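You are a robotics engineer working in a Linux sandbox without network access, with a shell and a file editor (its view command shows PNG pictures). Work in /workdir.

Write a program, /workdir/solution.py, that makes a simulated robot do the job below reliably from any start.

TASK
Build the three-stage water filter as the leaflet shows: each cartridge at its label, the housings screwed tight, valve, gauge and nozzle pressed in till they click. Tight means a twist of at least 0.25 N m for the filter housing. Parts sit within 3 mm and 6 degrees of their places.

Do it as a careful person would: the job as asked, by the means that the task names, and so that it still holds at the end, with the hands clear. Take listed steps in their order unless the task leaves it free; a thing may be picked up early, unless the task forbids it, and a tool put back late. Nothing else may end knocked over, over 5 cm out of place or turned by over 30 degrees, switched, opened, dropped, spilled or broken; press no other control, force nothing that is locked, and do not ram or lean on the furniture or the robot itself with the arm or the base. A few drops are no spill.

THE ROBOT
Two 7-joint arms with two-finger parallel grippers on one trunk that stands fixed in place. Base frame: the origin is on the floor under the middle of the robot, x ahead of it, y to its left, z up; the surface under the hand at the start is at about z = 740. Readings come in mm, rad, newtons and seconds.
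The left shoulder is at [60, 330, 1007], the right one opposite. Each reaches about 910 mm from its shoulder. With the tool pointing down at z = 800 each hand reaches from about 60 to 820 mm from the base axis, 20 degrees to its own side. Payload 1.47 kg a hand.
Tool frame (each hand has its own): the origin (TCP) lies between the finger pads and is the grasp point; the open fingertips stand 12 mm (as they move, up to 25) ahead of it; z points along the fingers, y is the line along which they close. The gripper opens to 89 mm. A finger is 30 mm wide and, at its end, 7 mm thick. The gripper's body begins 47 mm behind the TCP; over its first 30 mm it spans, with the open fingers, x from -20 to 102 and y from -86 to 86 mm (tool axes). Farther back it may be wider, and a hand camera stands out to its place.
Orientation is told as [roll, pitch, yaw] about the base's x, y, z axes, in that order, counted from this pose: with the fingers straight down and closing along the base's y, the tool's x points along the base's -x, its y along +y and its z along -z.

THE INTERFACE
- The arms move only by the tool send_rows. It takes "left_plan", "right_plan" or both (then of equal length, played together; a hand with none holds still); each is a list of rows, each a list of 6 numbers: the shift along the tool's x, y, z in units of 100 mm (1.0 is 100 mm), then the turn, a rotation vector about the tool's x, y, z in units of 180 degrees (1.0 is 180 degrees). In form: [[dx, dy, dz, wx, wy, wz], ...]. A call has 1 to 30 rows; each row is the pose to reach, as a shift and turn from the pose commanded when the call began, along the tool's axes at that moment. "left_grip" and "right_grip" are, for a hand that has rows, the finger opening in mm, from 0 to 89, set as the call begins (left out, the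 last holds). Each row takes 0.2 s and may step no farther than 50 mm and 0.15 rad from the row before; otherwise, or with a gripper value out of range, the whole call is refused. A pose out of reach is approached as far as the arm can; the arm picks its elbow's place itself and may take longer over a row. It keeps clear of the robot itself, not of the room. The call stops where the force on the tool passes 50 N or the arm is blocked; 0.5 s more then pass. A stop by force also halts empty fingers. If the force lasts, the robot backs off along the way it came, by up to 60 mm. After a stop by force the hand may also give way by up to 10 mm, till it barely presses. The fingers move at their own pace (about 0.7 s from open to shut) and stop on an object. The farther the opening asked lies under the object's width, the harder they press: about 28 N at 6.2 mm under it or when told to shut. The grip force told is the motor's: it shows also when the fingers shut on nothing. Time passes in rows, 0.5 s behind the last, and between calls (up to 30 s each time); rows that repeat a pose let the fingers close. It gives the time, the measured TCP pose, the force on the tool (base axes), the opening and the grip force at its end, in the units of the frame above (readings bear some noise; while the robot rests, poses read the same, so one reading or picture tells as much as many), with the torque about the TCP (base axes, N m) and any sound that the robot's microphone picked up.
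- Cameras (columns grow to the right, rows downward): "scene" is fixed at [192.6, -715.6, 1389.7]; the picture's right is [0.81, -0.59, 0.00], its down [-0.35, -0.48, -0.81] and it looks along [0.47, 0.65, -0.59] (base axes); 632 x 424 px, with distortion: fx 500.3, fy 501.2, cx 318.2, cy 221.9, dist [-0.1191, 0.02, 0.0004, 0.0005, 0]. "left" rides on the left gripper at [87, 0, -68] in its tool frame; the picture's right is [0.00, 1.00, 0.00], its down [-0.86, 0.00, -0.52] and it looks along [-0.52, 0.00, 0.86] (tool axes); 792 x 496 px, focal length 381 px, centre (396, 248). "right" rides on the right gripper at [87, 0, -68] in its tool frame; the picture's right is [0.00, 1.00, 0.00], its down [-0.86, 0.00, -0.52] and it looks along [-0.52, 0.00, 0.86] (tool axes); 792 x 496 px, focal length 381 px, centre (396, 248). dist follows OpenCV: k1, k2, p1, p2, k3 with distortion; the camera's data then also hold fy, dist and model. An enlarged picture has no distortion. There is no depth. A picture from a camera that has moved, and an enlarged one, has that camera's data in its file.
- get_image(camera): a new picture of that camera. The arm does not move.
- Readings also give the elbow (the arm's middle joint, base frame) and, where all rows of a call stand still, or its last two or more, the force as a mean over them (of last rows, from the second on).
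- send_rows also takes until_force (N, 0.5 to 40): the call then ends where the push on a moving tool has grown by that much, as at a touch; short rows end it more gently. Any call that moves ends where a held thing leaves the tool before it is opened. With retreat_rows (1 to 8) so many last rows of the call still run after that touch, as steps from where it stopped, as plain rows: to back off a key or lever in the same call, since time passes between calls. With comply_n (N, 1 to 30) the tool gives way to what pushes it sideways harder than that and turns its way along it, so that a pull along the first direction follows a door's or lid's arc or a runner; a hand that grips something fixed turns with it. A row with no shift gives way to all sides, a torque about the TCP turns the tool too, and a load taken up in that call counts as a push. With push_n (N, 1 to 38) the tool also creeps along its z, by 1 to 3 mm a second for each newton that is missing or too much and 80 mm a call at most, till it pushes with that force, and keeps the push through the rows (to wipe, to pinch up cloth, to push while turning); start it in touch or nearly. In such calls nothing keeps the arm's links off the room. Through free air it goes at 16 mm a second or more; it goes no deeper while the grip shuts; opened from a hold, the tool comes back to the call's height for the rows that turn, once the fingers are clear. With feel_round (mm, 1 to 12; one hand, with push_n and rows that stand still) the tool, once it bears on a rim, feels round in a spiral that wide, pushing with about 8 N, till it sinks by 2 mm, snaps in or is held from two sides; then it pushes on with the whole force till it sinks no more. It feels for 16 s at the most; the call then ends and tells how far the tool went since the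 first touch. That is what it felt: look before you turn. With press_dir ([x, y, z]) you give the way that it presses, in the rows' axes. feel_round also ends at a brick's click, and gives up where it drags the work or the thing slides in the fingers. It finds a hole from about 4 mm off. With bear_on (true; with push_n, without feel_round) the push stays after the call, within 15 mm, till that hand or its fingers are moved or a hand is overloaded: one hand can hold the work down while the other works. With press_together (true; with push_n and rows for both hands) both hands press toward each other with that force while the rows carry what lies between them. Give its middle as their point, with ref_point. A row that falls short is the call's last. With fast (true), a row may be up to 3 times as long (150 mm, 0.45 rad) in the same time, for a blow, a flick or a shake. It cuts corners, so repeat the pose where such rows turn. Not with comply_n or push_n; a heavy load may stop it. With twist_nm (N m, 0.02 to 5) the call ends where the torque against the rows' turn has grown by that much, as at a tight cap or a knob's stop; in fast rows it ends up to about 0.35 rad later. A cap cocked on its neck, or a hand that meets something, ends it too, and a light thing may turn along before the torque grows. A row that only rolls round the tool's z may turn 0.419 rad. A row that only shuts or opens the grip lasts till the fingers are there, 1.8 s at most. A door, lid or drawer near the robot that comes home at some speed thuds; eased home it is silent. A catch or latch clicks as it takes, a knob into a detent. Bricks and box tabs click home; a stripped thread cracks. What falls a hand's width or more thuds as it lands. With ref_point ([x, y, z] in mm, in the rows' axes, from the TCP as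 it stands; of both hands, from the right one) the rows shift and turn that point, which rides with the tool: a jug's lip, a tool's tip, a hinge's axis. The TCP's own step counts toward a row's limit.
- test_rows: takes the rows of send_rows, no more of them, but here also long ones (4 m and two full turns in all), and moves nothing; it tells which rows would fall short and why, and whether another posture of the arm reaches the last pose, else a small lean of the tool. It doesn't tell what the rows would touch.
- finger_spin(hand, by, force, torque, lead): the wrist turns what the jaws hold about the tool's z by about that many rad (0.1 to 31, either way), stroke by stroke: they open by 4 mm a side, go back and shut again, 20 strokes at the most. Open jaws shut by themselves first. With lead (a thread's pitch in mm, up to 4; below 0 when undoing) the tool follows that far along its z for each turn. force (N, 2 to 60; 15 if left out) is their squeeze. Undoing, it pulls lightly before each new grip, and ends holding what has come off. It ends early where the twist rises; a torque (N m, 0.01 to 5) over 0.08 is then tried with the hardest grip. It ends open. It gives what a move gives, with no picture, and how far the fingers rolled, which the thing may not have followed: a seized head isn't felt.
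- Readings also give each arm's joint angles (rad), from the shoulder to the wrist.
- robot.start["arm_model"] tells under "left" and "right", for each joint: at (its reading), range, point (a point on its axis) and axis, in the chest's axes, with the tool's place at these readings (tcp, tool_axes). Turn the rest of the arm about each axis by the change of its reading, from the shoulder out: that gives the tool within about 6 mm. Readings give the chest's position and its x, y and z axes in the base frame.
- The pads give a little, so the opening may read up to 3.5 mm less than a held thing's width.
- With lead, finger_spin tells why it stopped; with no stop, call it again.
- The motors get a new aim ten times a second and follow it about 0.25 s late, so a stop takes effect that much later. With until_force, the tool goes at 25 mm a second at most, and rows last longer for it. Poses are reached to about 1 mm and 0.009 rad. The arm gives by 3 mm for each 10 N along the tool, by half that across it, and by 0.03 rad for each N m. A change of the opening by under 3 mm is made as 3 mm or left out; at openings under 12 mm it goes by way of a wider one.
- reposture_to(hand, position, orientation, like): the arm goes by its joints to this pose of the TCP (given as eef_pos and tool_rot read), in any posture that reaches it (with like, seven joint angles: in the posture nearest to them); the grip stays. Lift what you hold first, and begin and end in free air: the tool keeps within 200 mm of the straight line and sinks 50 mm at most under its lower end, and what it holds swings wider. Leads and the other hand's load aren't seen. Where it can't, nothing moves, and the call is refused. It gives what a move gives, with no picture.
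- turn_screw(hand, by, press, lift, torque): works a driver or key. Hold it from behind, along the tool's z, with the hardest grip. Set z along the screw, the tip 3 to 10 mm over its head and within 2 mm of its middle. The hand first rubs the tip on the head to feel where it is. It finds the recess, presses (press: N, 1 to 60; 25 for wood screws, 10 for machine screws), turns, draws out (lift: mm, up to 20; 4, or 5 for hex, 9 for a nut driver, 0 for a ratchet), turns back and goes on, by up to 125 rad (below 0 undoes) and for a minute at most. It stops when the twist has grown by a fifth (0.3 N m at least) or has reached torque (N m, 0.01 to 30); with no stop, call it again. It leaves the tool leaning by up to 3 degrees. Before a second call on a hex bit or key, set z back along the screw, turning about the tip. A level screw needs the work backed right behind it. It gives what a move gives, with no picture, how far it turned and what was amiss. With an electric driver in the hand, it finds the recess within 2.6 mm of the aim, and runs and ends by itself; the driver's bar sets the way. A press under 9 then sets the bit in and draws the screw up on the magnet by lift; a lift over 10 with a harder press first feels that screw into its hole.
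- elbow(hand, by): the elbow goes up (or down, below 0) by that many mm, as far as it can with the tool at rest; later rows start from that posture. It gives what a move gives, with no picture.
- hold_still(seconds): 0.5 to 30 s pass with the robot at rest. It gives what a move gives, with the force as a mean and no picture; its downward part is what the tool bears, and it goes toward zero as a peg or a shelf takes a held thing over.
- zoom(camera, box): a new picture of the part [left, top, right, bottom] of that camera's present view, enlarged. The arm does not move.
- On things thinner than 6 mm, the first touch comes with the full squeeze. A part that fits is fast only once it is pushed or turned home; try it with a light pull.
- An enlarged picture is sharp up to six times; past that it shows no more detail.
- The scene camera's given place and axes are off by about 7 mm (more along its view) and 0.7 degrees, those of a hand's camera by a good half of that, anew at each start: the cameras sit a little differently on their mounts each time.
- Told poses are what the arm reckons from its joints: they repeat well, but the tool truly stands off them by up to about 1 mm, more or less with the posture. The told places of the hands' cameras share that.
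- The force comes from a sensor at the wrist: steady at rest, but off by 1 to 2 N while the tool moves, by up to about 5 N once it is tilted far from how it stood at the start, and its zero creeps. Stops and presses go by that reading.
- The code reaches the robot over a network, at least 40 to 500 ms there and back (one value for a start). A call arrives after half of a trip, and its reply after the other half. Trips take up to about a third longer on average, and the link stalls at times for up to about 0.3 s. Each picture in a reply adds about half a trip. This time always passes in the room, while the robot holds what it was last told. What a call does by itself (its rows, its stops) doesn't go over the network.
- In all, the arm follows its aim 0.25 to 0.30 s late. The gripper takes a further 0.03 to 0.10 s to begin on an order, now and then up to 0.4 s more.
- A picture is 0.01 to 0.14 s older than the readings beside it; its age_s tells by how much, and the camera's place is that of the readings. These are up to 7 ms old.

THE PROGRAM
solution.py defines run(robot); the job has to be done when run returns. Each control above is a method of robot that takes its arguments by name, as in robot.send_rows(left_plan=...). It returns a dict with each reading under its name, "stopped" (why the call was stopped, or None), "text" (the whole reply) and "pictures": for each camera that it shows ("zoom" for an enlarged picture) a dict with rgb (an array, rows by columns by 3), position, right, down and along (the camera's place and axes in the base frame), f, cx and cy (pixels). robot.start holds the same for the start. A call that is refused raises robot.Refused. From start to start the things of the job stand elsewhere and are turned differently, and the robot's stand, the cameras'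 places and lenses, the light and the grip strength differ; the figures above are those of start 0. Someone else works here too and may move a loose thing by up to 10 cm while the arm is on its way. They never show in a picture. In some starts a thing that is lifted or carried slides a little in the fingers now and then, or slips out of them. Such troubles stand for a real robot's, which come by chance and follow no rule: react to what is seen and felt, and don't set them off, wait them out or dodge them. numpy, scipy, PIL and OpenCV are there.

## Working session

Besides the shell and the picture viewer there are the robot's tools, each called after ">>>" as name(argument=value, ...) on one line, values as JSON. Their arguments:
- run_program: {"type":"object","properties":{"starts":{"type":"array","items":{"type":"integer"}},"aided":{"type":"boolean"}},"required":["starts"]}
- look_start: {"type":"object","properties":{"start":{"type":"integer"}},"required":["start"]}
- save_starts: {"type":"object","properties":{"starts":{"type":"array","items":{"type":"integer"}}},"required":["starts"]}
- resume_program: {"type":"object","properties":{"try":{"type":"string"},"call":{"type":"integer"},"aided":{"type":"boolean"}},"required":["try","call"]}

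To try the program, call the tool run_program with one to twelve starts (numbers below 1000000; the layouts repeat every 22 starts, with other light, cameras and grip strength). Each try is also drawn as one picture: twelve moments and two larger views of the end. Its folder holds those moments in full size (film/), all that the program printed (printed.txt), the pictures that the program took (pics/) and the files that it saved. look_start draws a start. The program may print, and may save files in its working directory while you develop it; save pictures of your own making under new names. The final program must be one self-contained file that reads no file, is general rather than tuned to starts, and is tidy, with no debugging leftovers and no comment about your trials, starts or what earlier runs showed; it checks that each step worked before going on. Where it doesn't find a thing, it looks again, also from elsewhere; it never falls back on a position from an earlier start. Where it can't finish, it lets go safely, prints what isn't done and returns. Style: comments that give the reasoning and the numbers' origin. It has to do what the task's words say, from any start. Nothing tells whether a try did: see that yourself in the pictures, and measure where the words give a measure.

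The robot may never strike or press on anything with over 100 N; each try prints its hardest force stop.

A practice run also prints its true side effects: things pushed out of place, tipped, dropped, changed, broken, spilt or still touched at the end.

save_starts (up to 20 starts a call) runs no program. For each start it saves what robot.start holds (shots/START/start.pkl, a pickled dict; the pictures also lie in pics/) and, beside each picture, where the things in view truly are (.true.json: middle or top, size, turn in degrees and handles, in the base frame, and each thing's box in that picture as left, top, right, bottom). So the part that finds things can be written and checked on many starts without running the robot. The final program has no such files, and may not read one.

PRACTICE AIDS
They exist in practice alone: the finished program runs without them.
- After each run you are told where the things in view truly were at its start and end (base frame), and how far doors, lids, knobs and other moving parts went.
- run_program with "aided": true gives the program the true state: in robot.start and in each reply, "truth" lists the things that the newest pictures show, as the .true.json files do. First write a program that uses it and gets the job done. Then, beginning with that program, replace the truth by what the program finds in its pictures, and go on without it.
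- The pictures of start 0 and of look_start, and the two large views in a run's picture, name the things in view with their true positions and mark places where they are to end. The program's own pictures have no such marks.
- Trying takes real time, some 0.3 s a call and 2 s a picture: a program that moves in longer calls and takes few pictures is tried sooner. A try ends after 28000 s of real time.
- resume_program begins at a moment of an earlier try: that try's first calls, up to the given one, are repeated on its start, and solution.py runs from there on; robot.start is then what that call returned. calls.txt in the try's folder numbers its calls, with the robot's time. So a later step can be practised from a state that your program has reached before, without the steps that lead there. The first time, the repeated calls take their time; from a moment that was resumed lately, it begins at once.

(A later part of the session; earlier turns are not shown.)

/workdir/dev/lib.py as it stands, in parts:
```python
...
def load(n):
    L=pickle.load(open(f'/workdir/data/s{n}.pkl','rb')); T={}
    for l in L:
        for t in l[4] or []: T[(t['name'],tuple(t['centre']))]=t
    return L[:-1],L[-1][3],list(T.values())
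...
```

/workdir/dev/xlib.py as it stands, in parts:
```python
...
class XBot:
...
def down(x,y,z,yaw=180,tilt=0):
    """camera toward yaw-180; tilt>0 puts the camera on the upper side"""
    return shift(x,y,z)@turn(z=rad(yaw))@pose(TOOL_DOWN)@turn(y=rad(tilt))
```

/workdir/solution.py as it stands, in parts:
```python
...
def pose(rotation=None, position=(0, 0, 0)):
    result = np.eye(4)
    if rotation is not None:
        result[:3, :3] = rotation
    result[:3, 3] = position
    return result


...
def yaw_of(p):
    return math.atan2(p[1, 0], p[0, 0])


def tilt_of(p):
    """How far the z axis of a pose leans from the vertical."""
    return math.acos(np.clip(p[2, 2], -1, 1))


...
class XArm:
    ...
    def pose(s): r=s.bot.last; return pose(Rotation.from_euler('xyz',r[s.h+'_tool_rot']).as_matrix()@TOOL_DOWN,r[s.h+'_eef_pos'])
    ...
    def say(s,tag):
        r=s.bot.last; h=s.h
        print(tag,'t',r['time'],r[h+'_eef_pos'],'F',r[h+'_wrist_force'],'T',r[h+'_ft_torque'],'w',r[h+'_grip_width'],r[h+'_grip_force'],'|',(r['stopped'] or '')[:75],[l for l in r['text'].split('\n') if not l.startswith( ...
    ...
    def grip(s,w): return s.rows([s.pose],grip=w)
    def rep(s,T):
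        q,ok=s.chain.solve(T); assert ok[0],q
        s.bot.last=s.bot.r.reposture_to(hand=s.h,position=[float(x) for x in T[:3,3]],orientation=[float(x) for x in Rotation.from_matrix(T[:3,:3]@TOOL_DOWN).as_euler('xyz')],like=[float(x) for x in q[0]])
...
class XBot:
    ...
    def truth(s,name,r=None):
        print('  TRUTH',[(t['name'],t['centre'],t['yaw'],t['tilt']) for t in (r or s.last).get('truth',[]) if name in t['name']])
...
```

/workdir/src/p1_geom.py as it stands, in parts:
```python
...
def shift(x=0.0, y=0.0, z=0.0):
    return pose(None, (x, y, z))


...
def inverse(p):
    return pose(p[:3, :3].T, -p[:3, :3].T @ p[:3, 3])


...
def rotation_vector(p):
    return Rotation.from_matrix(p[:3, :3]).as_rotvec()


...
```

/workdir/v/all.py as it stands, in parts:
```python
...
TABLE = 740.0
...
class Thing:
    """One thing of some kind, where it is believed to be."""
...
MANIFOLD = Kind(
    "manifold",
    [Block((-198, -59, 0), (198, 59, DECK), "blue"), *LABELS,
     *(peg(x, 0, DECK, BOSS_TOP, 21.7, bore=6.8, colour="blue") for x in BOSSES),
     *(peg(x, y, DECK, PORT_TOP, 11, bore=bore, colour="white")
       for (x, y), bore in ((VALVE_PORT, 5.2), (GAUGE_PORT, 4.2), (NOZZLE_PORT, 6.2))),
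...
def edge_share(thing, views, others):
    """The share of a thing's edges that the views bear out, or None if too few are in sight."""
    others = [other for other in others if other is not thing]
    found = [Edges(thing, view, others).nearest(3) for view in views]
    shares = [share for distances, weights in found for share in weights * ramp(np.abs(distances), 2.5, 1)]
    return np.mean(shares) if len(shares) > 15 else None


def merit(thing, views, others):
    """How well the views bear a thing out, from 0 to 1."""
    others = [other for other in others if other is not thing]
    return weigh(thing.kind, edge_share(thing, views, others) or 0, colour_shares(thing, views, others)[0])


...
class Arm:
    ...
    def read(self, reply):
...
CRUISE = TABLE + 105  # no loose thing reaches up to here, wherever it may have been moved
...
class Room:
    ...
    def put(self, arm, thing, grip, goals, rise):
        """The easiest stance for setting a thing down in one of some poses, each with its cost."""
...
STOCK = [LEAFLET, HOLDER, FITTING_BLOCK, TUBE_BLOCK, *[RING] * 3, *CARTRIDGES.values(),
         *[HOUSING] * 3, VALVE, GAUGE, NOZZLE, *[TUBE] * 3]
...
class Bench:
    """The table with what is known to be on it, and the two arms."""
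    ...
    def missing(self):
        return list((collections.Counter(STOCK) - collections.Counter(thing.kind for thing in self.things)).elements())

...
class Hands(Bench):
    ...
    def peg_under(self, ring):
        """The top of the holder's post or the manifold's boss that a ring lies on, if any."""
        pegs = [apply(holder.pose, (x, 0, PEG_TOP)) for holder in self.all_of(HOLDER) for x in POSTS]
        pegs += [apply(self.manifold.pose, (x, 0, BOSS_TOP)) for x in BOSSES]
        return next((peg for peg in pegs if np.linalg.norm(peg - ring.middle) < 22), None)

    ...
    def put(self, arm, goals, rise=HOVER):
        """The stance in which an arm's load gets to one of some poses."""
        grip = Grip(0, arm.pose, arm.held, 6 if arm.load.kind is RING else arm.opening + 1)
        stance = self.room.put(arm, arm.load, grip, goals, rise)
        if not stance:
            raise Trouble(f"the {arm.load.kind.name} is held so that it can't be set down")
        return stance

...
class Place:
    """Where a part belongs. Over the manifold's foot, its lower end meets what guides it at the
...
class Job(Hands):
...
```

```bash
cd /workdir; pkill -f t10.py; cat > dev/shim.py <<'EOF'


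# ======================= development shim =======================
import pickle, time, sys, traceback
np.set_printoptions(precision=1, suppress=True, linewidth=200)
KINDS = {k.name: k for k in [MANIFOLD, *STOCK]}
class Dev:
    calls = 0; pics = []; job = None; truth = {}; pending = None; t = 0; depth = 0
def log(*a): print('  ' * Dev.depth + ' '.join(str(x) for x in a))
def snap():
    return [(t.kind.name, t.pose.copy(), t.fitted) for t in Dev.job.things]
def flush():
    if Dev.pending is not None:
        Dev.pending['after'] = snap(); Dev.pending = None
def err(thing):
    T = Dev.truth.get(thing.kind.name) or []
    if not T: return ''
    c = min(T, key=lambda x: np.linalg.norm(np.array(x['centre']) - thing.middle))
    return f"err {thing.middle - np.array(c['centre'])} tilt {math.degrees(tilt_of(thing.pose)):.0f}/{c['tilt']} yaw {math.degrees(yaw_of(thing.pose)):.0f}/{c['yaw']}"
class Proxy:
    def __init__(s, r):
        s._r = r; s.Refused = r.Refused; s.start = dict(r.start)
    def __getattr__(s, name):
        def f(**kw):
            flush()
            try: rep = getattr(s._r, name)(**kw)
            except s._r.Refused as e:
                Dev.calls += 1; log('#', Dev.calls, name, 'REFUSED', str(e)[:200]); raise
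            Dev.calls += 1; Dev.t = rep.get('time', Dev.t)
            h = kw.get('hand') or kw.get('camera') or ('left' if 'left_plan' in kw else 'right')
            if name == 'get_image':
                Dev.truth = {}
                for t in rep.get('truth') or []: Dev.truth.setdefault(t['name'], []).append(t)
                a = [a for a in Dev.job.arms if a.name == h][0]; p = dict(rep['pictures'][h]); p['rgb'] = cv2.imencode('.png', p['rgb'])[1]
                Dev.pending = dict(call=Dev.calls, pic=p, arm=h, pose=a.pose.copy(), opening=a.opening, mounting=a.mounting.copy(), before=snap(), truth=rep.get('truth'), where=sys._getframe(2).f_code.co_name, load=a.load and Dev.job.things.index(a.load))
                Dev.pics.append(Dev.pending); log('#', Dev.calls, 'picture', len(Dev.pics) - 1, h, Dev.pending['where'])
            else:
                opt = {k: (round(v, 2) if isinstance(v, float) else v) for k, v in kw.items() if k not in ('left_plan', 'right_plan', 'hand', 'position', 'orientation', 'like', 'press_dir')}
                extra = [l for l in rep['text'].split('\n') if l and not l.startswith(('left_', 'right_', 'chest', 'time', 'left joints', 'right joints', 'stopped'))]
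                log('#', Dev.calls, f'{Dev.t:.0f}s', h[0].upper(), name[:4], len(kw.get(h + '_plan', '')) or '', opt or '', np.array(rep[h + '_eef_pos']), 'F', np.array(rep[h + '_wrist_force']), 'Tz', rep[h + '_ft_torque'][2], 'w', rep[h + '_grip_width'], (rep['stopped'] or '')[:230], extra or '')
            return rep
        return f
def traced(cls, name, say):
    old = cls.__dict__[name]; static = isinstance(old, staticmethod); old = old.__func__ if static else old
    def new(*a, **k):
        log('>', name, *[x.kind.name for x in a if isinstance(x, (Thing, Place))]); Dev.depth += 1
        try: r = old(*a, **k)
        finally: Dev.depth -= 1
        if say: log('<', name, say(r, *a))
        return r
    setattr(cls, name, staticmethod(new) if static else new)
def lean_of(T): return round(math.degrees(math.acos(min(1, -T[2, 2]))))
def mv(m): return m and f'{m.pick.arm.name} lean {lean_of(m.pick.tool)}/{lean_of(m.put.tool)} cost {m.cost:.1f} w {m.grip.width:.0f} o {m.pick.opening:.0f} back {m.pick.back}/{m.put.back}'
traced(Hands, 'come_to', lambda r, s, t, p: f'{mv(r)} {err(t)}')
traced(Hands, 'cock', lambda r, s, t, *a: f'off {t.middle - s.peg_under(t) if s.peg_under(t) is not None else None} {err(t)}')
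traced(Hands, 'measure_load', lambda r, s, a, v: f'{a.load.pose[:3,3]} share {edge_share(a.load,[v],s.things) or 0:.2f} {err(a.load)}')
traced(Job, 'mouth', lambda r, s, p, v: f'{r[0] - p.frame[:3,3]}')
traced(Job, 'see_in_place', lambda r, s, t, p, v, h: f'merit {merit(t,[v],s.things):.2f} {err(t)}')
traced(Bench, 'take_stock', lambda r, s, *a: f'missing {[k.name for k in s.missing()]}')
traced(Hands, 'feel_top', lambda r, *a: f'{r[1] - TABLE:.1f}')
for c, n in ((Job, 'insert'), (Job, 'lower'), (Job, 'tighten'), (Job, 'turn_and_press'), (Job, 'press'), (Job, 'recover'), (Hands, 'set_down'), (Hands, 'take'), (Job, 'prepare')): traced(c, n, None)
_gone = Bench.gone
def gone(s, thing, views, *a):
    before = thing.middle; r = _gone(s, thing, views, *a); d = np.linalg.norm(thing.middle - before)
    if r or d > 1.5: log('gone?', thing.kind.name, r, f'moved {d:.1f}', err(thing))
    return r
Bench.gone = gone
def save_state(j, tag):
    st = dict(things=snap(), table=j.table, mount=[a.mounting for a in j.arms], model=j.arms[0].robot.start['arm_model'], call=Dev.calls,
              places=[(p.kind.name, p.frame, p.entry, p.rest, p.home, j.things.index(p.thing) if p.thing in j.things else None, p.done) for p in j.places])
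    pickle.dump(st, open(f'state{Dev.calls}.pkl', 'wb')); print(f'== {tag} call {Dev.calls} t {Dev.t:.0f} cpu {time.process_time():.0f}')
_persist = Job.persist
def persist(s, step, *a):
    if a and isinstance(a[0], Place) and a[0].done: return
    if s.places: save_state(s, step.__name__ + ''.join(f' {s.places.index(p)} {p.kind.name}' for p in a if isinstance(p, Place)))
    if a and isinstance(a[0], Place) and s.places.index(a[0]) >= UNTIL: raise KeyboardInterrupt
    return _persist(s, step, *a)
Job.persist = persist
_init = Job.__init__
def init(s, robot):
    _init(s, robot); Dev.job = s
    if RESUME:
        st = pickle.load(open(RESUME, 'rb')); Dev.calls = st['call']
        for k, p, f in st['things']: t = Thing(KINDS[k], p); t.fitted = f; s.things.append(t)
        s.manifold, s.table, s.room.cruise = s.things[0], st['table'], CRUISE
        for a, m in zip(s.arms, st['mount']): a.mounting = m
        for k, fr, e, r, h, i, d in st['places']:
            p = Place(KINDS[k], fr, e, r, h); p.thing, p.done = None if i is None else s.things[i], d; s.places.append(p)
        s.survey = lambda: None; s.lay_out = lambda v: None
        if s.places[3].done: s.prepare = lambda: None
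Job.__init__ = init
_run = run
def run(robot):
    r = Proxy(robot)
    if RESUME: r.start['arm_model'] = pickle.load(open(RESUME, 'rb'))['model']
    out = sys.stdout; f = open('log.txt', 'w')
    class Tee:
        def write(s, x):
            f.write(x); f.flush()
            if x.startswith(('Trying', 'Giving', 'Not ', 'Traceback', 'END')): out.write(f'[{Dev.calls}] ' + x + '\n')
        def flush(s): pass
    sys.stdout = Tee()
    try: _run(r)
    except KeyboardInterrupt: pass
    except Exception: print(traceback.format_exc())
    finally:
        print(f'END calls {Dev.calls} t {Dev.t:.0f} cpu {time.process_time():.0f} pics {len(Dev.pics)}'); sys.stdout = out; flush(); pickle.dump(Dev.pics, open('pics.pkl', 'wb'))
EOF
cat > dev/build.py <<'EOF'
import sys,glob
a=dict(x.split('=') for x in sys.argv[1:] if '=' in x)
s=''.join(open(p).read() for p in sorted(glob.glob('/workdir/src/p*.py')))
if 'final' not in sys.argv:
    s+=f"\nRESUME={a.get('resume')!r}\nUNTIL={a.get('until',99)}\n"+open('/workdir/dev/shim.py').read()
compile(s,'solution.py','exec'); open('/workdir/solution.py','w').write(s); print(len(s.split('\n')),'lines')
EOF
python3 dev/build.py until=3; python3 -m pyflakes solution.py 2>&1 | head
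```

```text
2023 lines
python3.13: No module named pyflakes
```

>>> run_program(starts=[0], aided=true)

```text
start 0: the program ran to its end; ended at 682 s after 397 calls; force stops 0; side effects: none; picture: runs/032_start0/film.png
truly, at the start (base frame, mm): seal ring middle [507.0, -322.0, 760.0], turned -82.0 degrees; core tube middle [540.0, -414.0, 790.0], turned -103.0 degrees; sediment cartridge middle [763.0, 261.0, 776.0], turned -169.0 degrees; seal ring middle [596.0, -309.0, 760.0], turned -82.0 degrees; core tube middle [588.0, -425.0, 790.0], turned -103.0 degrees; carbon cartridge middle [810.0, 196.0, 776.0], turned -28.0 degrees; seal ring middle [685.0, -296.0, 760.0], turned -82.0 degrees; core tube middle [637.0, -436.0, 790.0], turned -103.0 degrees; resin cartridge middle [635.0, 271.0, 776.0], turned -55.0 degrees; filter housing middle [549.0, 388.0, 767.0], turned 31.0 degrees; filter housing middle [526.0, 243.0, 787.0], turned -114.0 degrees; filter housing middle [735.0, 376.0, 767.0], turned 156.0 degrees; inlet valve middle [786.0, 50.0, 748.0], turned 143.0 degrees; pressure gauge middle [884.0, -150.0, 762.0], turned -117.0 degrees; outlet nozzle middle [886.0, -254.0, 747.0], turned -96.0 degrees; seal holder middle [596.0, -309.0, 750.0], turned -82.0 degrees
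truly, at the end (base frame, mm): seal ring middle [640.0, 58.0, 772.0], turned -15.0 degrees; core tube middle [540.0, -414.0, 790.0], turned -103.0 degrees; sediment cartridge middle [763.0, 261.0, 776.0], turned -169.0 degrees; seal ring middle [640.0, -31.0, 772.0], turned 70.0 degrees; core tube middle [588.0, -425.0, 790.0], turned -103.0 degrees; carbon cartridge middle [810.0, 196.0, 776.0], turned -28.0 degrees; seal ring middle [639.0, -117.0, 772.0], turned -31.0 degrees; core tube middle [637.0, -436.0, 790.0], turned -103.0 degrees; resin cartridge middle [635.0, 271.0, 776.0], turned -55.0 degrees; filter housing middle [735.0, 376.0, 767.0], turned 156.0 degrees; inlet valve middle [439.0, -1.0, 748.0], turned -128.0 degrees; pressure gauge middle [884.0, -150.0, 762.0], turned -117.0 degrees; outlet nozzle middle [886.0, -254.0, 747.0], turned -96.0 degrees; seal holder middle [590.0, -308.0, 750.0], turned -84.0 degrees; fitting block middle [775.0, -150.0, 751.0], turned 180.0 degrees
[123] Trying again, as the seal ring left the fingers.
[152] Trying again, as the seal ring is not where it was.
[397] END calls 397 t 681 cpu 75 pics 55
```

```bash
cd /workdir; wc -l src/*; sed -n 1,400p runs/032_start0/log.txt | cut -c1-200 | sed -n '1,12p;55,215p'
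```

```text
  221 src/p1_geom.py
  204 src/p2_models.py
   85 src/p3_kin.py
  327 src/p4_vision.py
  118 src/p5_arm.py
  288 src/p6_plan.py
  669 src/p7_job.py
 1912 total
# 1 1s L send 3  [ 511.5   99.2 1109.3] F [-0.5 -0.3 -0.2] Tz -0.01 w 88.9  
# 2 3s R send 2  [ 410.8 -211.8 1109.8] F [0.2 0.  0.1] Tz 0.0 w 88.9  
# 3 4s R repo   [ 380.  -343.2 1129.6] F [0.2 0.3 0.2] Tz 0.0 w 88.9  
# 4 6s R repo   [ 317.  -430.7 1138.4] F [0.2 0.  0.1] Tz 0.0 w 88.9  
# 5 8s R repo   [ 250.  -479.7 1129.7] F [ 0.1  0.5 -0.1] Tz 0.0 w 88.9  
# 6 9s R send 1  [ 250.  -479.7 1129.7] F [0.  0.  0.1] Tz 0.0 w 88.9  
# 7 10s R send 1  [ 249.9 -481.  1129.7] F [0.  0.2 0.3] Tz -0.01 w 88.9  
# 8 13s L repo   [ 440.2  560.1 1097.1] F [ 1.6 -1.7 -0.7] Tz 0.14 w 88.9  
# 9 14s L send 1  [ 441.2  559.2 1097.3] F [ 1.6 -1.8 -1. ] Tz 0.15 w 88.9  
# 10 16s L send 1  [ 440.6  561.3 1097.9] F [ 1.4 -1.6 -0.7] Tz 0.13 w 88.9  
# 11 picture 0 left pictures_from
# 12 18s L repo   [ 740.7  519.3 1096.9] F [ 1.4 -1.4 -0.8] Tz 0.12 w 88.9  
# 55 picture 9 right pictures_from
# 56 79s R repo   [639.1 -78.1 941.5] F [ 0.6  0.7 -0.7] Tz -0.04 w 88.9  
# 57 80s R send 1  [638.4 -79.3 941.3] F [ 0.3  0.5 -0.6] Tz -0.03 w 88.9  
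# 58 81s R send 1  [639.1 -78.1 942.5] F [ 0.3  0.6 -0.8] Tz -0.04 w 88.9  
# 59 picture 10 right pictures_from
# 60 85s R repo   [644.3 -25.3 948.2] F [ 0.4  0.6 -0.3] Tz -0.01 w 88.9  
# 61 86s R send 1  [644.9 -25.2 948.2] F [ 0.3  0.3 -0.5] Tz -0.01 w 88.9  
# 62 87s R send 1  [644.3 -25.7 933.3] F [ 0.2  0.5 -0.6] Tz -0.01 w 88.9  
# 63 picture 11 right pictures_from
# 64 89s R send 1  [644.2 -25.5 947.7] F [ 0.2  0.3 -0.8] Tz -0.01 w 88.9  
# 65 91s R repo   [ 524.5 -373.4 1115.8] F [ 0.2  0.4 -0.4] Tz -0.01 w 88.9  
# 66 93s R repo   [ 249.1 -479.6 1129.4] F [ 0.1  0.2 -0.6] Tz -0.01 w 88.9  
# 67 94s R send 1  [ 250.8 -479.8 1130. ] F [ 0.1  0.4 -0.5] Tz 0.0 w 88.9  
# 68 95s R send 1  [ 250.2 -480.5 1130. ] F [ 0.5  0.5 -0.4] Tz 0.0 w 88.9  
# 69 98s L repo   [ 550.8  355.6 1135.4] F [-0.2  0.2 -0.2] Tz 0.0 w 88.9  
# 70 100s L repo   [643.3 -32.2 947.8] F [-0.2 -0.4 -0.5] Tz 0.0 w 88.9  
# 71 102s L send 1  [646.2 -31.8 948.6] F [-0.4  0.2  0.2] Tz 0.0 w 88.9  
# 72 103s L send 1  [644.  -32.7 934.3] F [0. 0. 0.] Tz 0.0 w 88.9  
# 73 picture 12 left pictures_from
# 74 106s L repo   [ 674.7   32.6 1014.6] F [ 1.6 -1.1 -1.1] Tz 0.15 w 88.9  
# 75 109s L repo   [566.6  21.4 923.3] F [ 2.1 -2.2 -1. ] Tz 0.25 w 88.9  
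# 76 110s L send 1  [567.2  20.6 923.2] F [ 1.8 -2.1 -1. ] Tz 0.24 w 88.9  
# 77 111s L send 1  [566.4  21.6 923.1] F [ 2.1 -2.4 -1. ] Tz 0.27 w 88.9  
# 78 picture 13 left pictures_from
# 79 114s L repo   [638.7  21.  941.6] F [ 0.7 -1.  -0.4] Tz 0.05 w 88.9  
# 80 115s L send 1  [638.7  21.1 942. ] F [ 0.8 -0.9 -0.4] Tz 0.05 w 88.9  
# 81 116s L send 1  [638.8  21.1 941.9] F [ 0.8 -0.9 -0.5] Tz 0.06 w 88.9  
# 82 picture 14 left pictures_from
# 83 119s L repo   [644.8  74.2 934.4] F [0.1 0.1 0.1] Tz 0.0 w 88.9  
# 84 120s L send 1  [644.1  75.1 932. ] F [-0.1  0.   0. ] Tz 0.0 w 88.9  
# 85 121s L send 1  [645.1  74.1 933.6] F [-0.1  0.1 -0.1] Tz 0.0 w 88.9  
# 86 picture 15 left pictures_from
> take_stock
< take_stock missing []
== fill 0 seal ring call 86 t 121 cpu 33
> take seal ring
  > come_to seal ring
    # 87 152s L repo   [ 512.3  388.2 1101. ] F [-0.4 -0.2  0.3] Tz 0.01 w 88.9  
    # 88 154s L repo   [ 249.2  479.6 1129.6] F [-0.1  0.   0. ] Tz 0.01 w 88.9  
    # 89 156s L send 1  [ 250.4  480.  1130.2] F [-0.4 -0.1 -0.2] Tz 0.0 w 88.9  
    # 90 157s L send 1  [ 250.3  480.  1130.3] F [-0.3  0.  -0.1] Tz 0.0 w 88.9  
    # 91 158s R send 1 {'right_grip': 20.0} [ 249.8 -480.3 1130.1] F [ 0.6  0.6 -0.4] Tz 0.0 w 19.9  
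    # 92 160s R repo   [ 509.8 -343.5  903.1] F [ 0.6  0.5 -0.5] Tz 0.01 w 19.9  
    # 93 161s R send 1  [ 511.1 -344.5  905.1] F [ 0.7  0.7 -0.5] Tz 0.0 w 19.9  
    # 94 163s R send 3  [ 510.2 -344.3  858.3] F [ 0.3  0.4 -0.3] Tz 0.0 w 19.9  
    # 95 picture 16 right come_to
    gone? core tube False moved 2.6 err [ 0.7 -1.3  0. ] tilt 0/0 yaw 167/-103.0
  < come_to right lean 0/0 cost 0.8 w 6 o 20 back 0/0 err [0.3 1.2 0. ] tilt 0/0 yaw 0/-82.0
  > cock seal ring
    # 96 165s R send 1 {'right_grip': 66.0} [ 510.4 -344.2  858.8] F [ 0.7  0.6 -0.4] Tz 0.0 w 66.5  
    # 97 167s R send 6  [ 507.1 -321.   841. ] F [ 0.6  0.7 -0.3] Tz 0.0 w 66.5  
    # 98 168s R send 1  [ 507.9 -320.   842.2] F [ 0.8  0.6 -0.4] Tz -0.01 w 66.5  
    # 99 169s R send 1  [ 507.3 -321.2  840.8] F [ 0.6  0.7 -0.2] Tz 0.0 w 66.5  
    # 100 176s R send 28 {'until_force': 5} [ 507.6 -320.9  771.5] F [ 0.2  0.6 -0.3] Tz 0.0 w 66.5  
    # 101 177s R send 3  [ 506.6 -314.7  773. ] F [ 0.5  0.7 -0.4] Tz 0.0 w 66.5  
    # 102 180s R send 6  [ 505.9 -308.7  780.9] F [ 0.8  0.7 -0.2] Tz -0.01 w 66.5  
    # 103 182s R send 6  [ 505.4 -308.6  850.3] F [ 0.6  0.8 -0.5] Tz -0.01 w 66.5  
    # 104 picture 17 right cock
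  < cock off [-1.6  6.8 -0.1] err [-0.1  1.  -0.1] tilt 4/5 yaw 0/-81.0
  > come_to seal ring
    # 105 184s R send 3  [ 505.8 -308.6  895.9] F [ 0.4  0.8 -0.3] Tz -0.01 w 66.5  
    # 106 185s R send 1 {'right_grip': 20.0} [ 506.  -308.6  895.7] F [ 0.3  0.5 -0.4] Tz -0.01 w 19.9  
    # 107 187s R send 3  [ 510.8 -337.4  859. ] F [ 0.2  0.7 -0.5] Tz -0.01 w 19.9  
    # 108 picture 18 right come_to
    gone? seal holder False moved 1.9 err [1.1 0.3 0.5] tilt 0/0 yaw 7/-83.0
    gone? seal ring False moved 2.1 err [1.  0.2 0. ] tilt 0/0 yaw 0/-83.0
  < come_to right lean 0/0 cost 0.8 w 6 o 20 back 0/0 err [-0.1  1.1 -0.1] tilt 4/5 yaw 0/-81.0
  # 109 189s R send 1  [ 511.6 -336.5  859.1] F [ 0.2  0.9 -0.3] Tz 0.0 w 19.9  
  # 110 190s R send 1  [ 511.6 -336.6  859.1] F [ 0.6  0.5 -0.4] Tz 0.0 w 19.9  
  # 111 191s R send 1  [ 511.6 -337.   859.1] F [ 0.4  0.5 -0.5] Tz -0.01 w 19.9  
  # 112 198s R send 29 {'until_force': 5} [ 511.2 -337.4  788.6] F [ 0.3  0.4 -0.2] Tz 0.0 w 19.9  
  # 113 199s R send 1  [ 511.6 -336.6  788.7] F [ 0.5  0.5 -0.3] Tz 0.0 w 19.9  
  # 114 200s R send 1  [ 511.2 -337.3  788.7] F [ 0.4  0.4 -0.2] Tz 0.01 w 19.9  
  # 115 201s R send 1  [ 511.8 -336.7  789.9] F [ 0.4  0.4 -0.2] Tz -0.01 w 19.9  
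  # 116 203s R send 7 {'until_force': 2} [ 511.5 -336.3  786.4] F [ 0.6  0.6 -0.3] Tz -0.01 w 19.9  
  # 117 204s R send 1 {'right_grip': 0.0} [ 511.6 -336.5  786.9] F [0.3 0.2 1.9] Tz -0.02 w 3.8  
  # 118 207s R send 10 {'until_force': 14} [ 511.7 -337.1  815.8] F [ 0.6  0.5 -0.6] Tz -0.01 w 3.5  
> insert seal ring
  # 119 209s R send 4  [ 512.1 -337.   890.5] F [ 0.4  0.4 -0.5] Tz -0.01 w 3.5  
  # 120 211s R repo   [ 619.1 -163.8  907. ] F [ 0.3  0.5 -0.6] Tz 0.0 w 3.5  
  # 121 214s R repo   [620.7  46.8 890.5] F [ 0.5  0.5 -0.3] Tz -0.01 w 3.5  
  # 122 215s R send 1  [619.8  46.3 890.4] F [ 0.4  0.4 -0.4] Tz -0.01 w 3.5  
  # 123 217s R send 3  [620.   47.9 845. ] F [ 0.5  0.3 -0.3] Tz 0.0 w 0.0 stopped in row 3 (right hand): the held thing left the tool; the commanded pose is now the measured one 
Trying again, as the seal ring left the fingers.
> recover
  # 124 218s R send 1 {'right_grip': 14.0} [620.   48.  844.8] F [ 0.4  0.3 -0.2] Tz 0.0 w 14.0  
  # 125 219s R send 3  [619.7  47.9 904.5] F [ 0.3  0.5 -0.4] Tz -0.01 w 14.0  
  # 126 222s R repo   [ 556.8 -408.8  980.3] F [ 0.3  0.3 -0.3] Tz 0.0 w 14.0  
  # 127 223s R send 1  [ 557.3 -407.   980.4] F [ 0.5  0.4 -0.5] Tz 0.0 w 14.0  
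  # 128 224s R send 1  [ 557.  -407.1  980.3] F [ 0.4  0.3 -0.3] Tz 0.0 w 14.0  
  # 129 225s R send 1 {'right_grip': 89.0} [ 557.2 -407.   980.3] F [ 0.2  0.5 -0.3] Tz 0.0 w 88.5  
  # 130 picture 19 right pictures_from
  # 131 230s R repo   [ 421.1 -371.2  981.6] F [ 0.7  0.7 -0.7] Tz -0.03 w 88.5  
  # 132 231s R send 1  [ 421.8 -369.9  979.7] F [ 0.9  1.  -0.3] Tz -0.05 w 88.5  
  # 133 232s R send 1  [ 421.  -370.8  980.5] F [ 0.4  0.8 -0.6] Tz -0.05 w 88.5  
  # 134 picture 20 right pictures_from
  # 135 235s R repo   [ 507.4 -312.6 1005.2] F [ 0.7  0.5 -0.3] Tz 0.03 w 88.5  
  # 136 237s R repo   [ 593.3 -271.3  979.6] F [ 0.2  0.3 -0.3] Tz -0.01 w 88.5  
  # 137 238s R send 1  [ 593.6 -270.2  981. ] F [ 0.1  0.3 -0.3] Tz 0.0 w 88.5  
  # 138 240s R send 1  [ 593.8 -271.6  979.8] F [ 0.3  0.5 -0.2] Tz 0.0 w 88.5  
  # 139 picture 21 right pictures_from
  # 140 243s R repo   [ 456.9 -234.6  980.3] F [ 0.5  0.1 -0.3] Tz -0.02 w 88.5  
  # 141 244s R send 1  [ 456.4 -233.9  980.1] F [ 0.3  0.2 -0.2] Tz -0.01 w 88.5  
  # 142 245s R send 1  [ 457.6 -234.7  980.1] F [ 0.3 -0.1 -0.3] Tz 0.0 w 88.5  
  # 143 picture 22 right pictures_from
  > take_stock
    gone? seal holder False moved 6.9 err [0.6 0.6 0.5] tilt 0/0 yaw 7/-83.0
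    gone? seal ring False moved 7.5 err [0.9 0.6 0. ] tilt 0/0 yaw 0/-83.0
    gone? seal ring False moved 8.3 err [-0.   0.4  0. ] tilt 0/0 yaw 0/-83.0
    gone? outlet nozzle False moved 1.7 err [0.5 0.5 0.4] tilt 90/90 yaw -98/-96.0
    gone? core tube False moved 1.9 err [0.8 0.4 0. ] tilt 0/0 yaw 167/-103.0
  < take_stock missing []
> take seal ring
  > come_to seal ring
    # 144 254s R repo   [ 249.9 -479.7 1129.4] F [ 0.5  0.1 -0.4] Tz -0.01 w 88.5  
    # 145 255s R send 1  [ 250.1 -480.7 1130.4] F [ 0.4  0.4 -0.3] Tz -0.01 w 88.5  
    # 146 256s R send 1  [ 249.9 -479.4 1129.8] F [ 0.7  0.1 -0.5] Tz -0.01 w 88.5  
    # 147 258s L send 1 {'left_grip': 20.0} [ 250.4  479.9 1130.3] F [-0.1  0.1  0. ] Tz 0.0 w 19.6  
    # 148 261s L repo   [ 505.   375.9 1086.1] F [0.  0.4 0.3] Tz 0.0 w 19.6  
    # 149 264s L repo   [615.9  59.3 917.6] F [0.  0.4 0.3] Tz 0.0 w 19.6  
    # 150 265s L send 1  [616.7  58.8 917.4] F [-0.3  0.4  0. ] Tz 0.01 w 19.6  
    # 151 267s L send 1  [616.8  59.5 918.5] F [-0.1  0.1  0.1] Tz 0.0 w 19.6  
    # 152 picture 23 left come_to
    gone? seal ring True moved 0.0 err [ 73.1 -48.1  60.6] tilt 0/44 yaw -75/-63.0
Trying again, as the seal ring is not where it was.
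> recover
  # 153 269s L send 1 {'left_grip': 33.6} [617.1  59.2 917.4] F [0.  0.3 0.2] Tz 0.0 w 33.6  
  # 154 272s L repo   [606.8  15.  948.4] F [0.  0.1 0.2] Tz 0.0 w 33.6  
  # 155 275s L repo   [590.2 -27.2 980.2] F [0.  0.1 0. ] Tz 0.0 w 33.6  
  # 156 276s L send 1  [589.4 -28.  980.1] F [-0.2  0.1 -0.1] Tz 0.0 w 33.6  
  # 157 277s L send 1  [591.3 -27.7 980.4] F [-0.2  0.2  0.1] Tz 0.0 w 33.6  
  # 158 279s L send 1 {'left_grip': 89.0} [591.1 -27.6 980.3] F [-0.1  0.2  0. ] Tz 0.0 w 88.9  
  # 159 picture 24 left pictures_from
  # 160 282s L repo   [621.2  55.4 999. ] F [ 1.6 -1.  -0.7] Tz 0.11 w 88.9  
  # 161 285s L repo   [541.3  58.9 980.5] F [ 2.1 -1.8 -0.7] Tz 0.2 w 88.9  
  # 162 286s L send 1  [541.2  58.9 980.5] F [ 1.8 -2.  -0.9] Tz 0.24 w 88.9  
  # 163 287s L send 1  [540.6  59.5 980.4] F [ 1.9 -1.8 -0.6] Tz 0.21 w 88.9  
  # 164 picture 25 left pictures_from
  # 165 290s L repo   [ 668.3  139.3 1004.9] F [ 1.5 -0.8 -0.4] Tz 0.11 w 88.9  
  # 166 291s L repo   [690.2 145.5 979.5] F [ 0.1  0.5 -0.2] Tz 0.01 w 88.9  
  # 167 292s L send 1  [690.3 146.1 980.9] F [ 0.2  0.3 -0.1] Tz 0.0 w 88.9  
  # 168 294s L send 1  [689.7 144.8 979.6] F [0.  0.3 0.5] Tz 0.01 w 88.9  
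  # 169 picture 26 left pictures_from
  # 170 296s L repo   [590.3 146.  980.4] F [-0.2  0.   0.4] Tz -0.01 w 88.9  
  # 171 298s L send 1  [589.9 144.8 980.1] F [0.1 0.2 0.1] Tz 0.0 w 88.9  
  # 172 299s L send 1  [590.2 145.8 980.2] F [-0.1  0.2  0.4] Tz -0.01 w 88.9  
  # 173 picture 27 left pictures_from
  > take_stock
    gone? pressure gauge False moved 2.2 err [ 0.9 -0.9  0. ] tilt 0/0 yaw 0/-117.0
  < take_stock missing ['seal ring']
  # 174 304s L repo   [ 564.1  380.7 1052.8] F [ 0.5 -0.8  0. ] Tz 0.02 w 88.9  
  # 175 308s L repo   [ 440.9  560.2 1097.7] F [ 1.4 -1.3 -0.4] Tz 0.11 w 88.9  
  # 176 309s L send 1  [ 440.8  560.  1097.5] F [ 1.5 -1.3 -0.6] Tz 0.11 w 88.9  
  # 177 310s L send 1  [ 441.   560.  1096.6] F [ 1.4 -1.2 -0.5] Tz 0.1 w 88.9  
  # 178 picture 28 left pictures_from
  # 179 312s L repo   [ 740.9  519.8 1097. ] F [ 1.1 -1.  -0.6] Tz 0.09 w 88.9  
  # 180 314s L send 1  [ 740.8  519.4 1097.5] F [ 1.2 -1.3 -0.6] Tz 0.11 w 88.9  
  # 181 314s L send 1  [ 740.4  521.2 1097.4] F [ 1.5 -1.5 -0.7] Tz 0.12 w 88.9  
  # 182 picture 29 left pictures_from
  # 183 318s L repo   [ 740.6  171.1 1097.5] F [ 1.5 -1.4 -0.7] Tz 0.12 w 88.9  
  # 184 320s L send 1  [ 741.3  169.2 1098.1] F [ 1.5 -1.3 -0.5] Tz 0.11 w 88.9  
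```

```bash
cd /workdir; cat src/p1_geom.py src/p2_models.py src/p3_kin.py dev/xlib.py > solution.py; cat >> solution.py <<'EOF'
def run(robot):
    np.set_printoptions(precision=2,suppress=True)
    b=XBot(robot); R=b.R
    T=down(600,-200,900,180,0); R.rep(T); c=T.copy()
    def mv(d,hold=0,n=1):
        nonlocal c
        b.last=robot.send_rows(right_plan=[[*(np.array(d)*(i+1)/n/100).tolist(),0,0,0] for i in range(n)]+[[*(np.array(d)/100).tolist(),0,0,0]]*hold); c=c@shift(*d)
        e=inverse(c)@R.pose; print(d,hold,n,e[:3,3],rotation_vector(e)*1000)
    mv([0,0,0]);mv([0,0,0])
    for d in ([.5,0,0],[.5,0,0],[.5,0,0],[-.5,0,0],[-.5,0,0],[0,0,0],[0,.5,0],[0,.5,0],[0,-.5,0],[0,0,.5],[0,0,.5],[0,0,-.5],[0,0,0]): mv(d)
    for d in ([20,0,0],[0,0,0],[20,0,0],[-20,0,0],[0,20,0],[0,-20,0],[0,0,20],[0,0,20],[0,0,-20]): mv(d)
    for d in ([20,0,0],[-20,0,0],[0,20,0],[0,-20,0],[0,0,20],[0,0,-20]): mv(d,4)
    for d in ([0,0,10],[0,0,10],[0,0,10],[0,0,-10],[0,0,-10]): mv(d,0,8)
EOF
```

```text
(no output)
```

>>> run_program(starts=[0], aided=true)

```text
start 0: the program ran to its end; ended at 54 s after 36 calls; force stops 0; side effects: none; picture: runs/033_start0/film.png
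truly, at the start (base frame, mm): seal ring middle [507.0, -322.0, 760.0], turned -82.0 degrees; core tube middle [540.0, -414.0, 790.0], turned -103.0 degrees; sediment cartridge middle [763.0, 261.0, 776.0], turned -169.0 degrees; seal ring middle [596.0, -309.0, 760.0], turned -82.0 degrees; core tube middle [588.0, -425.0, 790.0], turned -103.0 degrees; carbon cartridge middle [810.0, 196.0, 776.0], turned -28.0 degrees; seal ring middle [685.0, -296.0, 760.0], turned -82.0 degrees; core tube middle [637.0, -436.0, 790.0], turned -103.0 degrees; resin cartridge middle [635.0, 271.0, 776.0], turned -55.0 degrees; filter housing middle [549.0, 388.0, 767.0], turned 31.0 degrees; filter housing middle [526.0, 243.0, 787.0], turned -114.0 degrees; filter housing middle [735.0, 376.0, 767.0], turned 156.0 degrees; inlet valve middle [786.0, 50.0, 748.0], turned 143.0 degrees; pressure gauge middle [884.0, -150.0, 762.0], turned -117.0 degrees; outlet nozzle middle [886.0, -254.0, 747.0], turned -96.0 degrees; seal holder middle [596.0, -309.0, 750.0], turned -82.0 degrees
truly, at the end (base frame, mm): seal ring middle [507.0, -322.0, 760.0], turned -82.0 degrees; core tube middle [540.0, -414.0, 790.0], turned -103.0 degrees; sediment cartridge middle [763.0, 261.0, 776.0], turned -169.0 degrees; seal ring middle [596.0, -309.0, 760.0], turned -82.0 degrees; core tube middle [588.0, -425.0, 790.0], turned -103.0 degrees; carbon cartridge middle [810.0, 196.0, 776.0], turned -28.0 degrees; seal ring middle [685.0, -296.0, 760.0], turned -82.0 degrees; core tube middle [637.0, -436.0, 790.0], turned -103.0 degrees; resin cartridge middle [635.0, 271.0, 776.0], turned -55.0 degrees; filter housing middle [549.0, 388.0, 767.0], turned 31.0 degrees; filter housing middle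 [526.0, 243.0, 787.0], turned -114.0 degrees; filter housing middle [735.0, 376.0, 767.0], turned 156.0 degrees; inlet valve middle [786.0, 50.0, 748.0], turned 143.0 degrees; pressure gauge middle [884.0, -150.0, 762.0], turned -117.0 degrees; outlet nozzle middle [886.0, -254.0, 747.0], turned -96.0 degrees; seal holder middle [596.0, -309.0, 750.0], turned -82.0 degrees
[0, 0, 0] 0 1 [-0.1 -0.5  0.1] [-2.    0.   -3.59]
[0, 0, 0] 0 1 [-0.1 -0.5  0.1] [-2.    0.   -3.59]
[0.5, 0, 0] 0 1 [0.1 0.1 0.3] [-2.    0.   -3.59]
[0.5, 0, 0] 0 1 [-0.4 -0.1  0.2] [-2.    0.   -3.59]
[0.5, 0, 0] 0 1 [-0.9 -0.1  0.2] [-2.    0.   -3.59]
[-0.5, 0, 0] 0 1 [-0.4 -0.1  0.2] [-2.    0.   -3.59]
[-0.5, 0, 0] 0 1 [ 0.1 -0.1  0.2] [-2.    0.   -3.59]
[0, 0, 0] 0 1 [ 0.1 -0.1  0.2] [-2.    0.   -3.59]
[0, 0.5, 0] 0 1 [ 0.1 -0.6  0.2] [-2.    0.   -3.59]
[0, 0.5, 0] 0 1 [-0.3  0.   0.2] [-2.    0.   -3.59]
[0, -0.5, 0] 0 1 [-0.4  0.4  0.2] [-2.    0.   -3.59]
[0, 0, 0.5] 0 1 [-0.4  0.4 -0.3] [-2.    0.   -3.59]
[0, 0, 0.5] 0 1 [-0.5  0.1  0.2] [-2.    0.   -3.59]
[0, 0, -0.5] 0 1 [-0.4  0.1  0.6] [-2.    0.   -3.59]
[0, 0, 0] 0 1 [-0.5  0.1  0.6] [-2.    0.   -3.59]
[20, 0, 0] 0 1 [-0.1 -0.2 -0.1] [-2.    0.   -3.59]
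[0, 0, 0] 0 1 [-0.2 -0.2  0.2] [-2.    0.   -3.59]
[20, 0, 0] 0 1 [-0.4  0.5  0. ] [-2.    0.   -3.59]
[-20, 0, 0] 0 1 [0.  0.1 0.5] [-2.    0.   -3.59]
[0, 20, 0] 0 1 [-0.5 -0.9  0.2] [ 0.    0.   -5.59]
[0, -20, 0] 0 1 [-0.1 -0.7  0. ] [-2.    0.   -1.59]
[0, 0, 20] 0 1 [-0.1 -0.2 -0.8] [-2.    2.    0.41]
[0, 0, 20] 0 1 [ 0.5 -0.2 -0.5] [-2.    2.    0.41]
[0, 0, -20] 0 1 [-0.2 -0.2  0.3] [-2.   -0.    0.41]
[20, 0, 0] 4 1 [-0.2 -0.5  0.5] [-2.   -0.    0.41]
[-20, 0, 0] 4 1 [-0.2 -0.2  0.1] [-2.   -0.    0.41]
[0, 20, 0] 4 1 [-0.2 -0.6 -0.1] [-2.   -0.    0.41]
[0, -20, 0] 4 1 [-0.3  0.6 -0.1] [-2.   -0.    0.41]
[0, 0, 20] 4 1 [-0.1 -0.3 -0.2] [-2.   -0.    0.41]
[0, 0, -20] 4 1 [-0.1  0.2 -0.5] [-2.   -0.    0.41]
[0, 0, 10] 0 8 [ 0.2  0.2 -0.1] [-2.   -0.    0.41]
[0, 0, 10] 0 8 [ 0.5  0.1 -0.2] [-2.   -0.    0.41]
[0, 0, 10] 0 8 [0.3 0.1 0.2] [-2.   -0.    0.41]
[0, 0, -10] 0 8 [-0.1  0.1 -0.1] [-2.    2.    0.41]
[0, 0, -10] 0 8 [-0.1  0.1  0.2] [-2.    2.    0.41]
```

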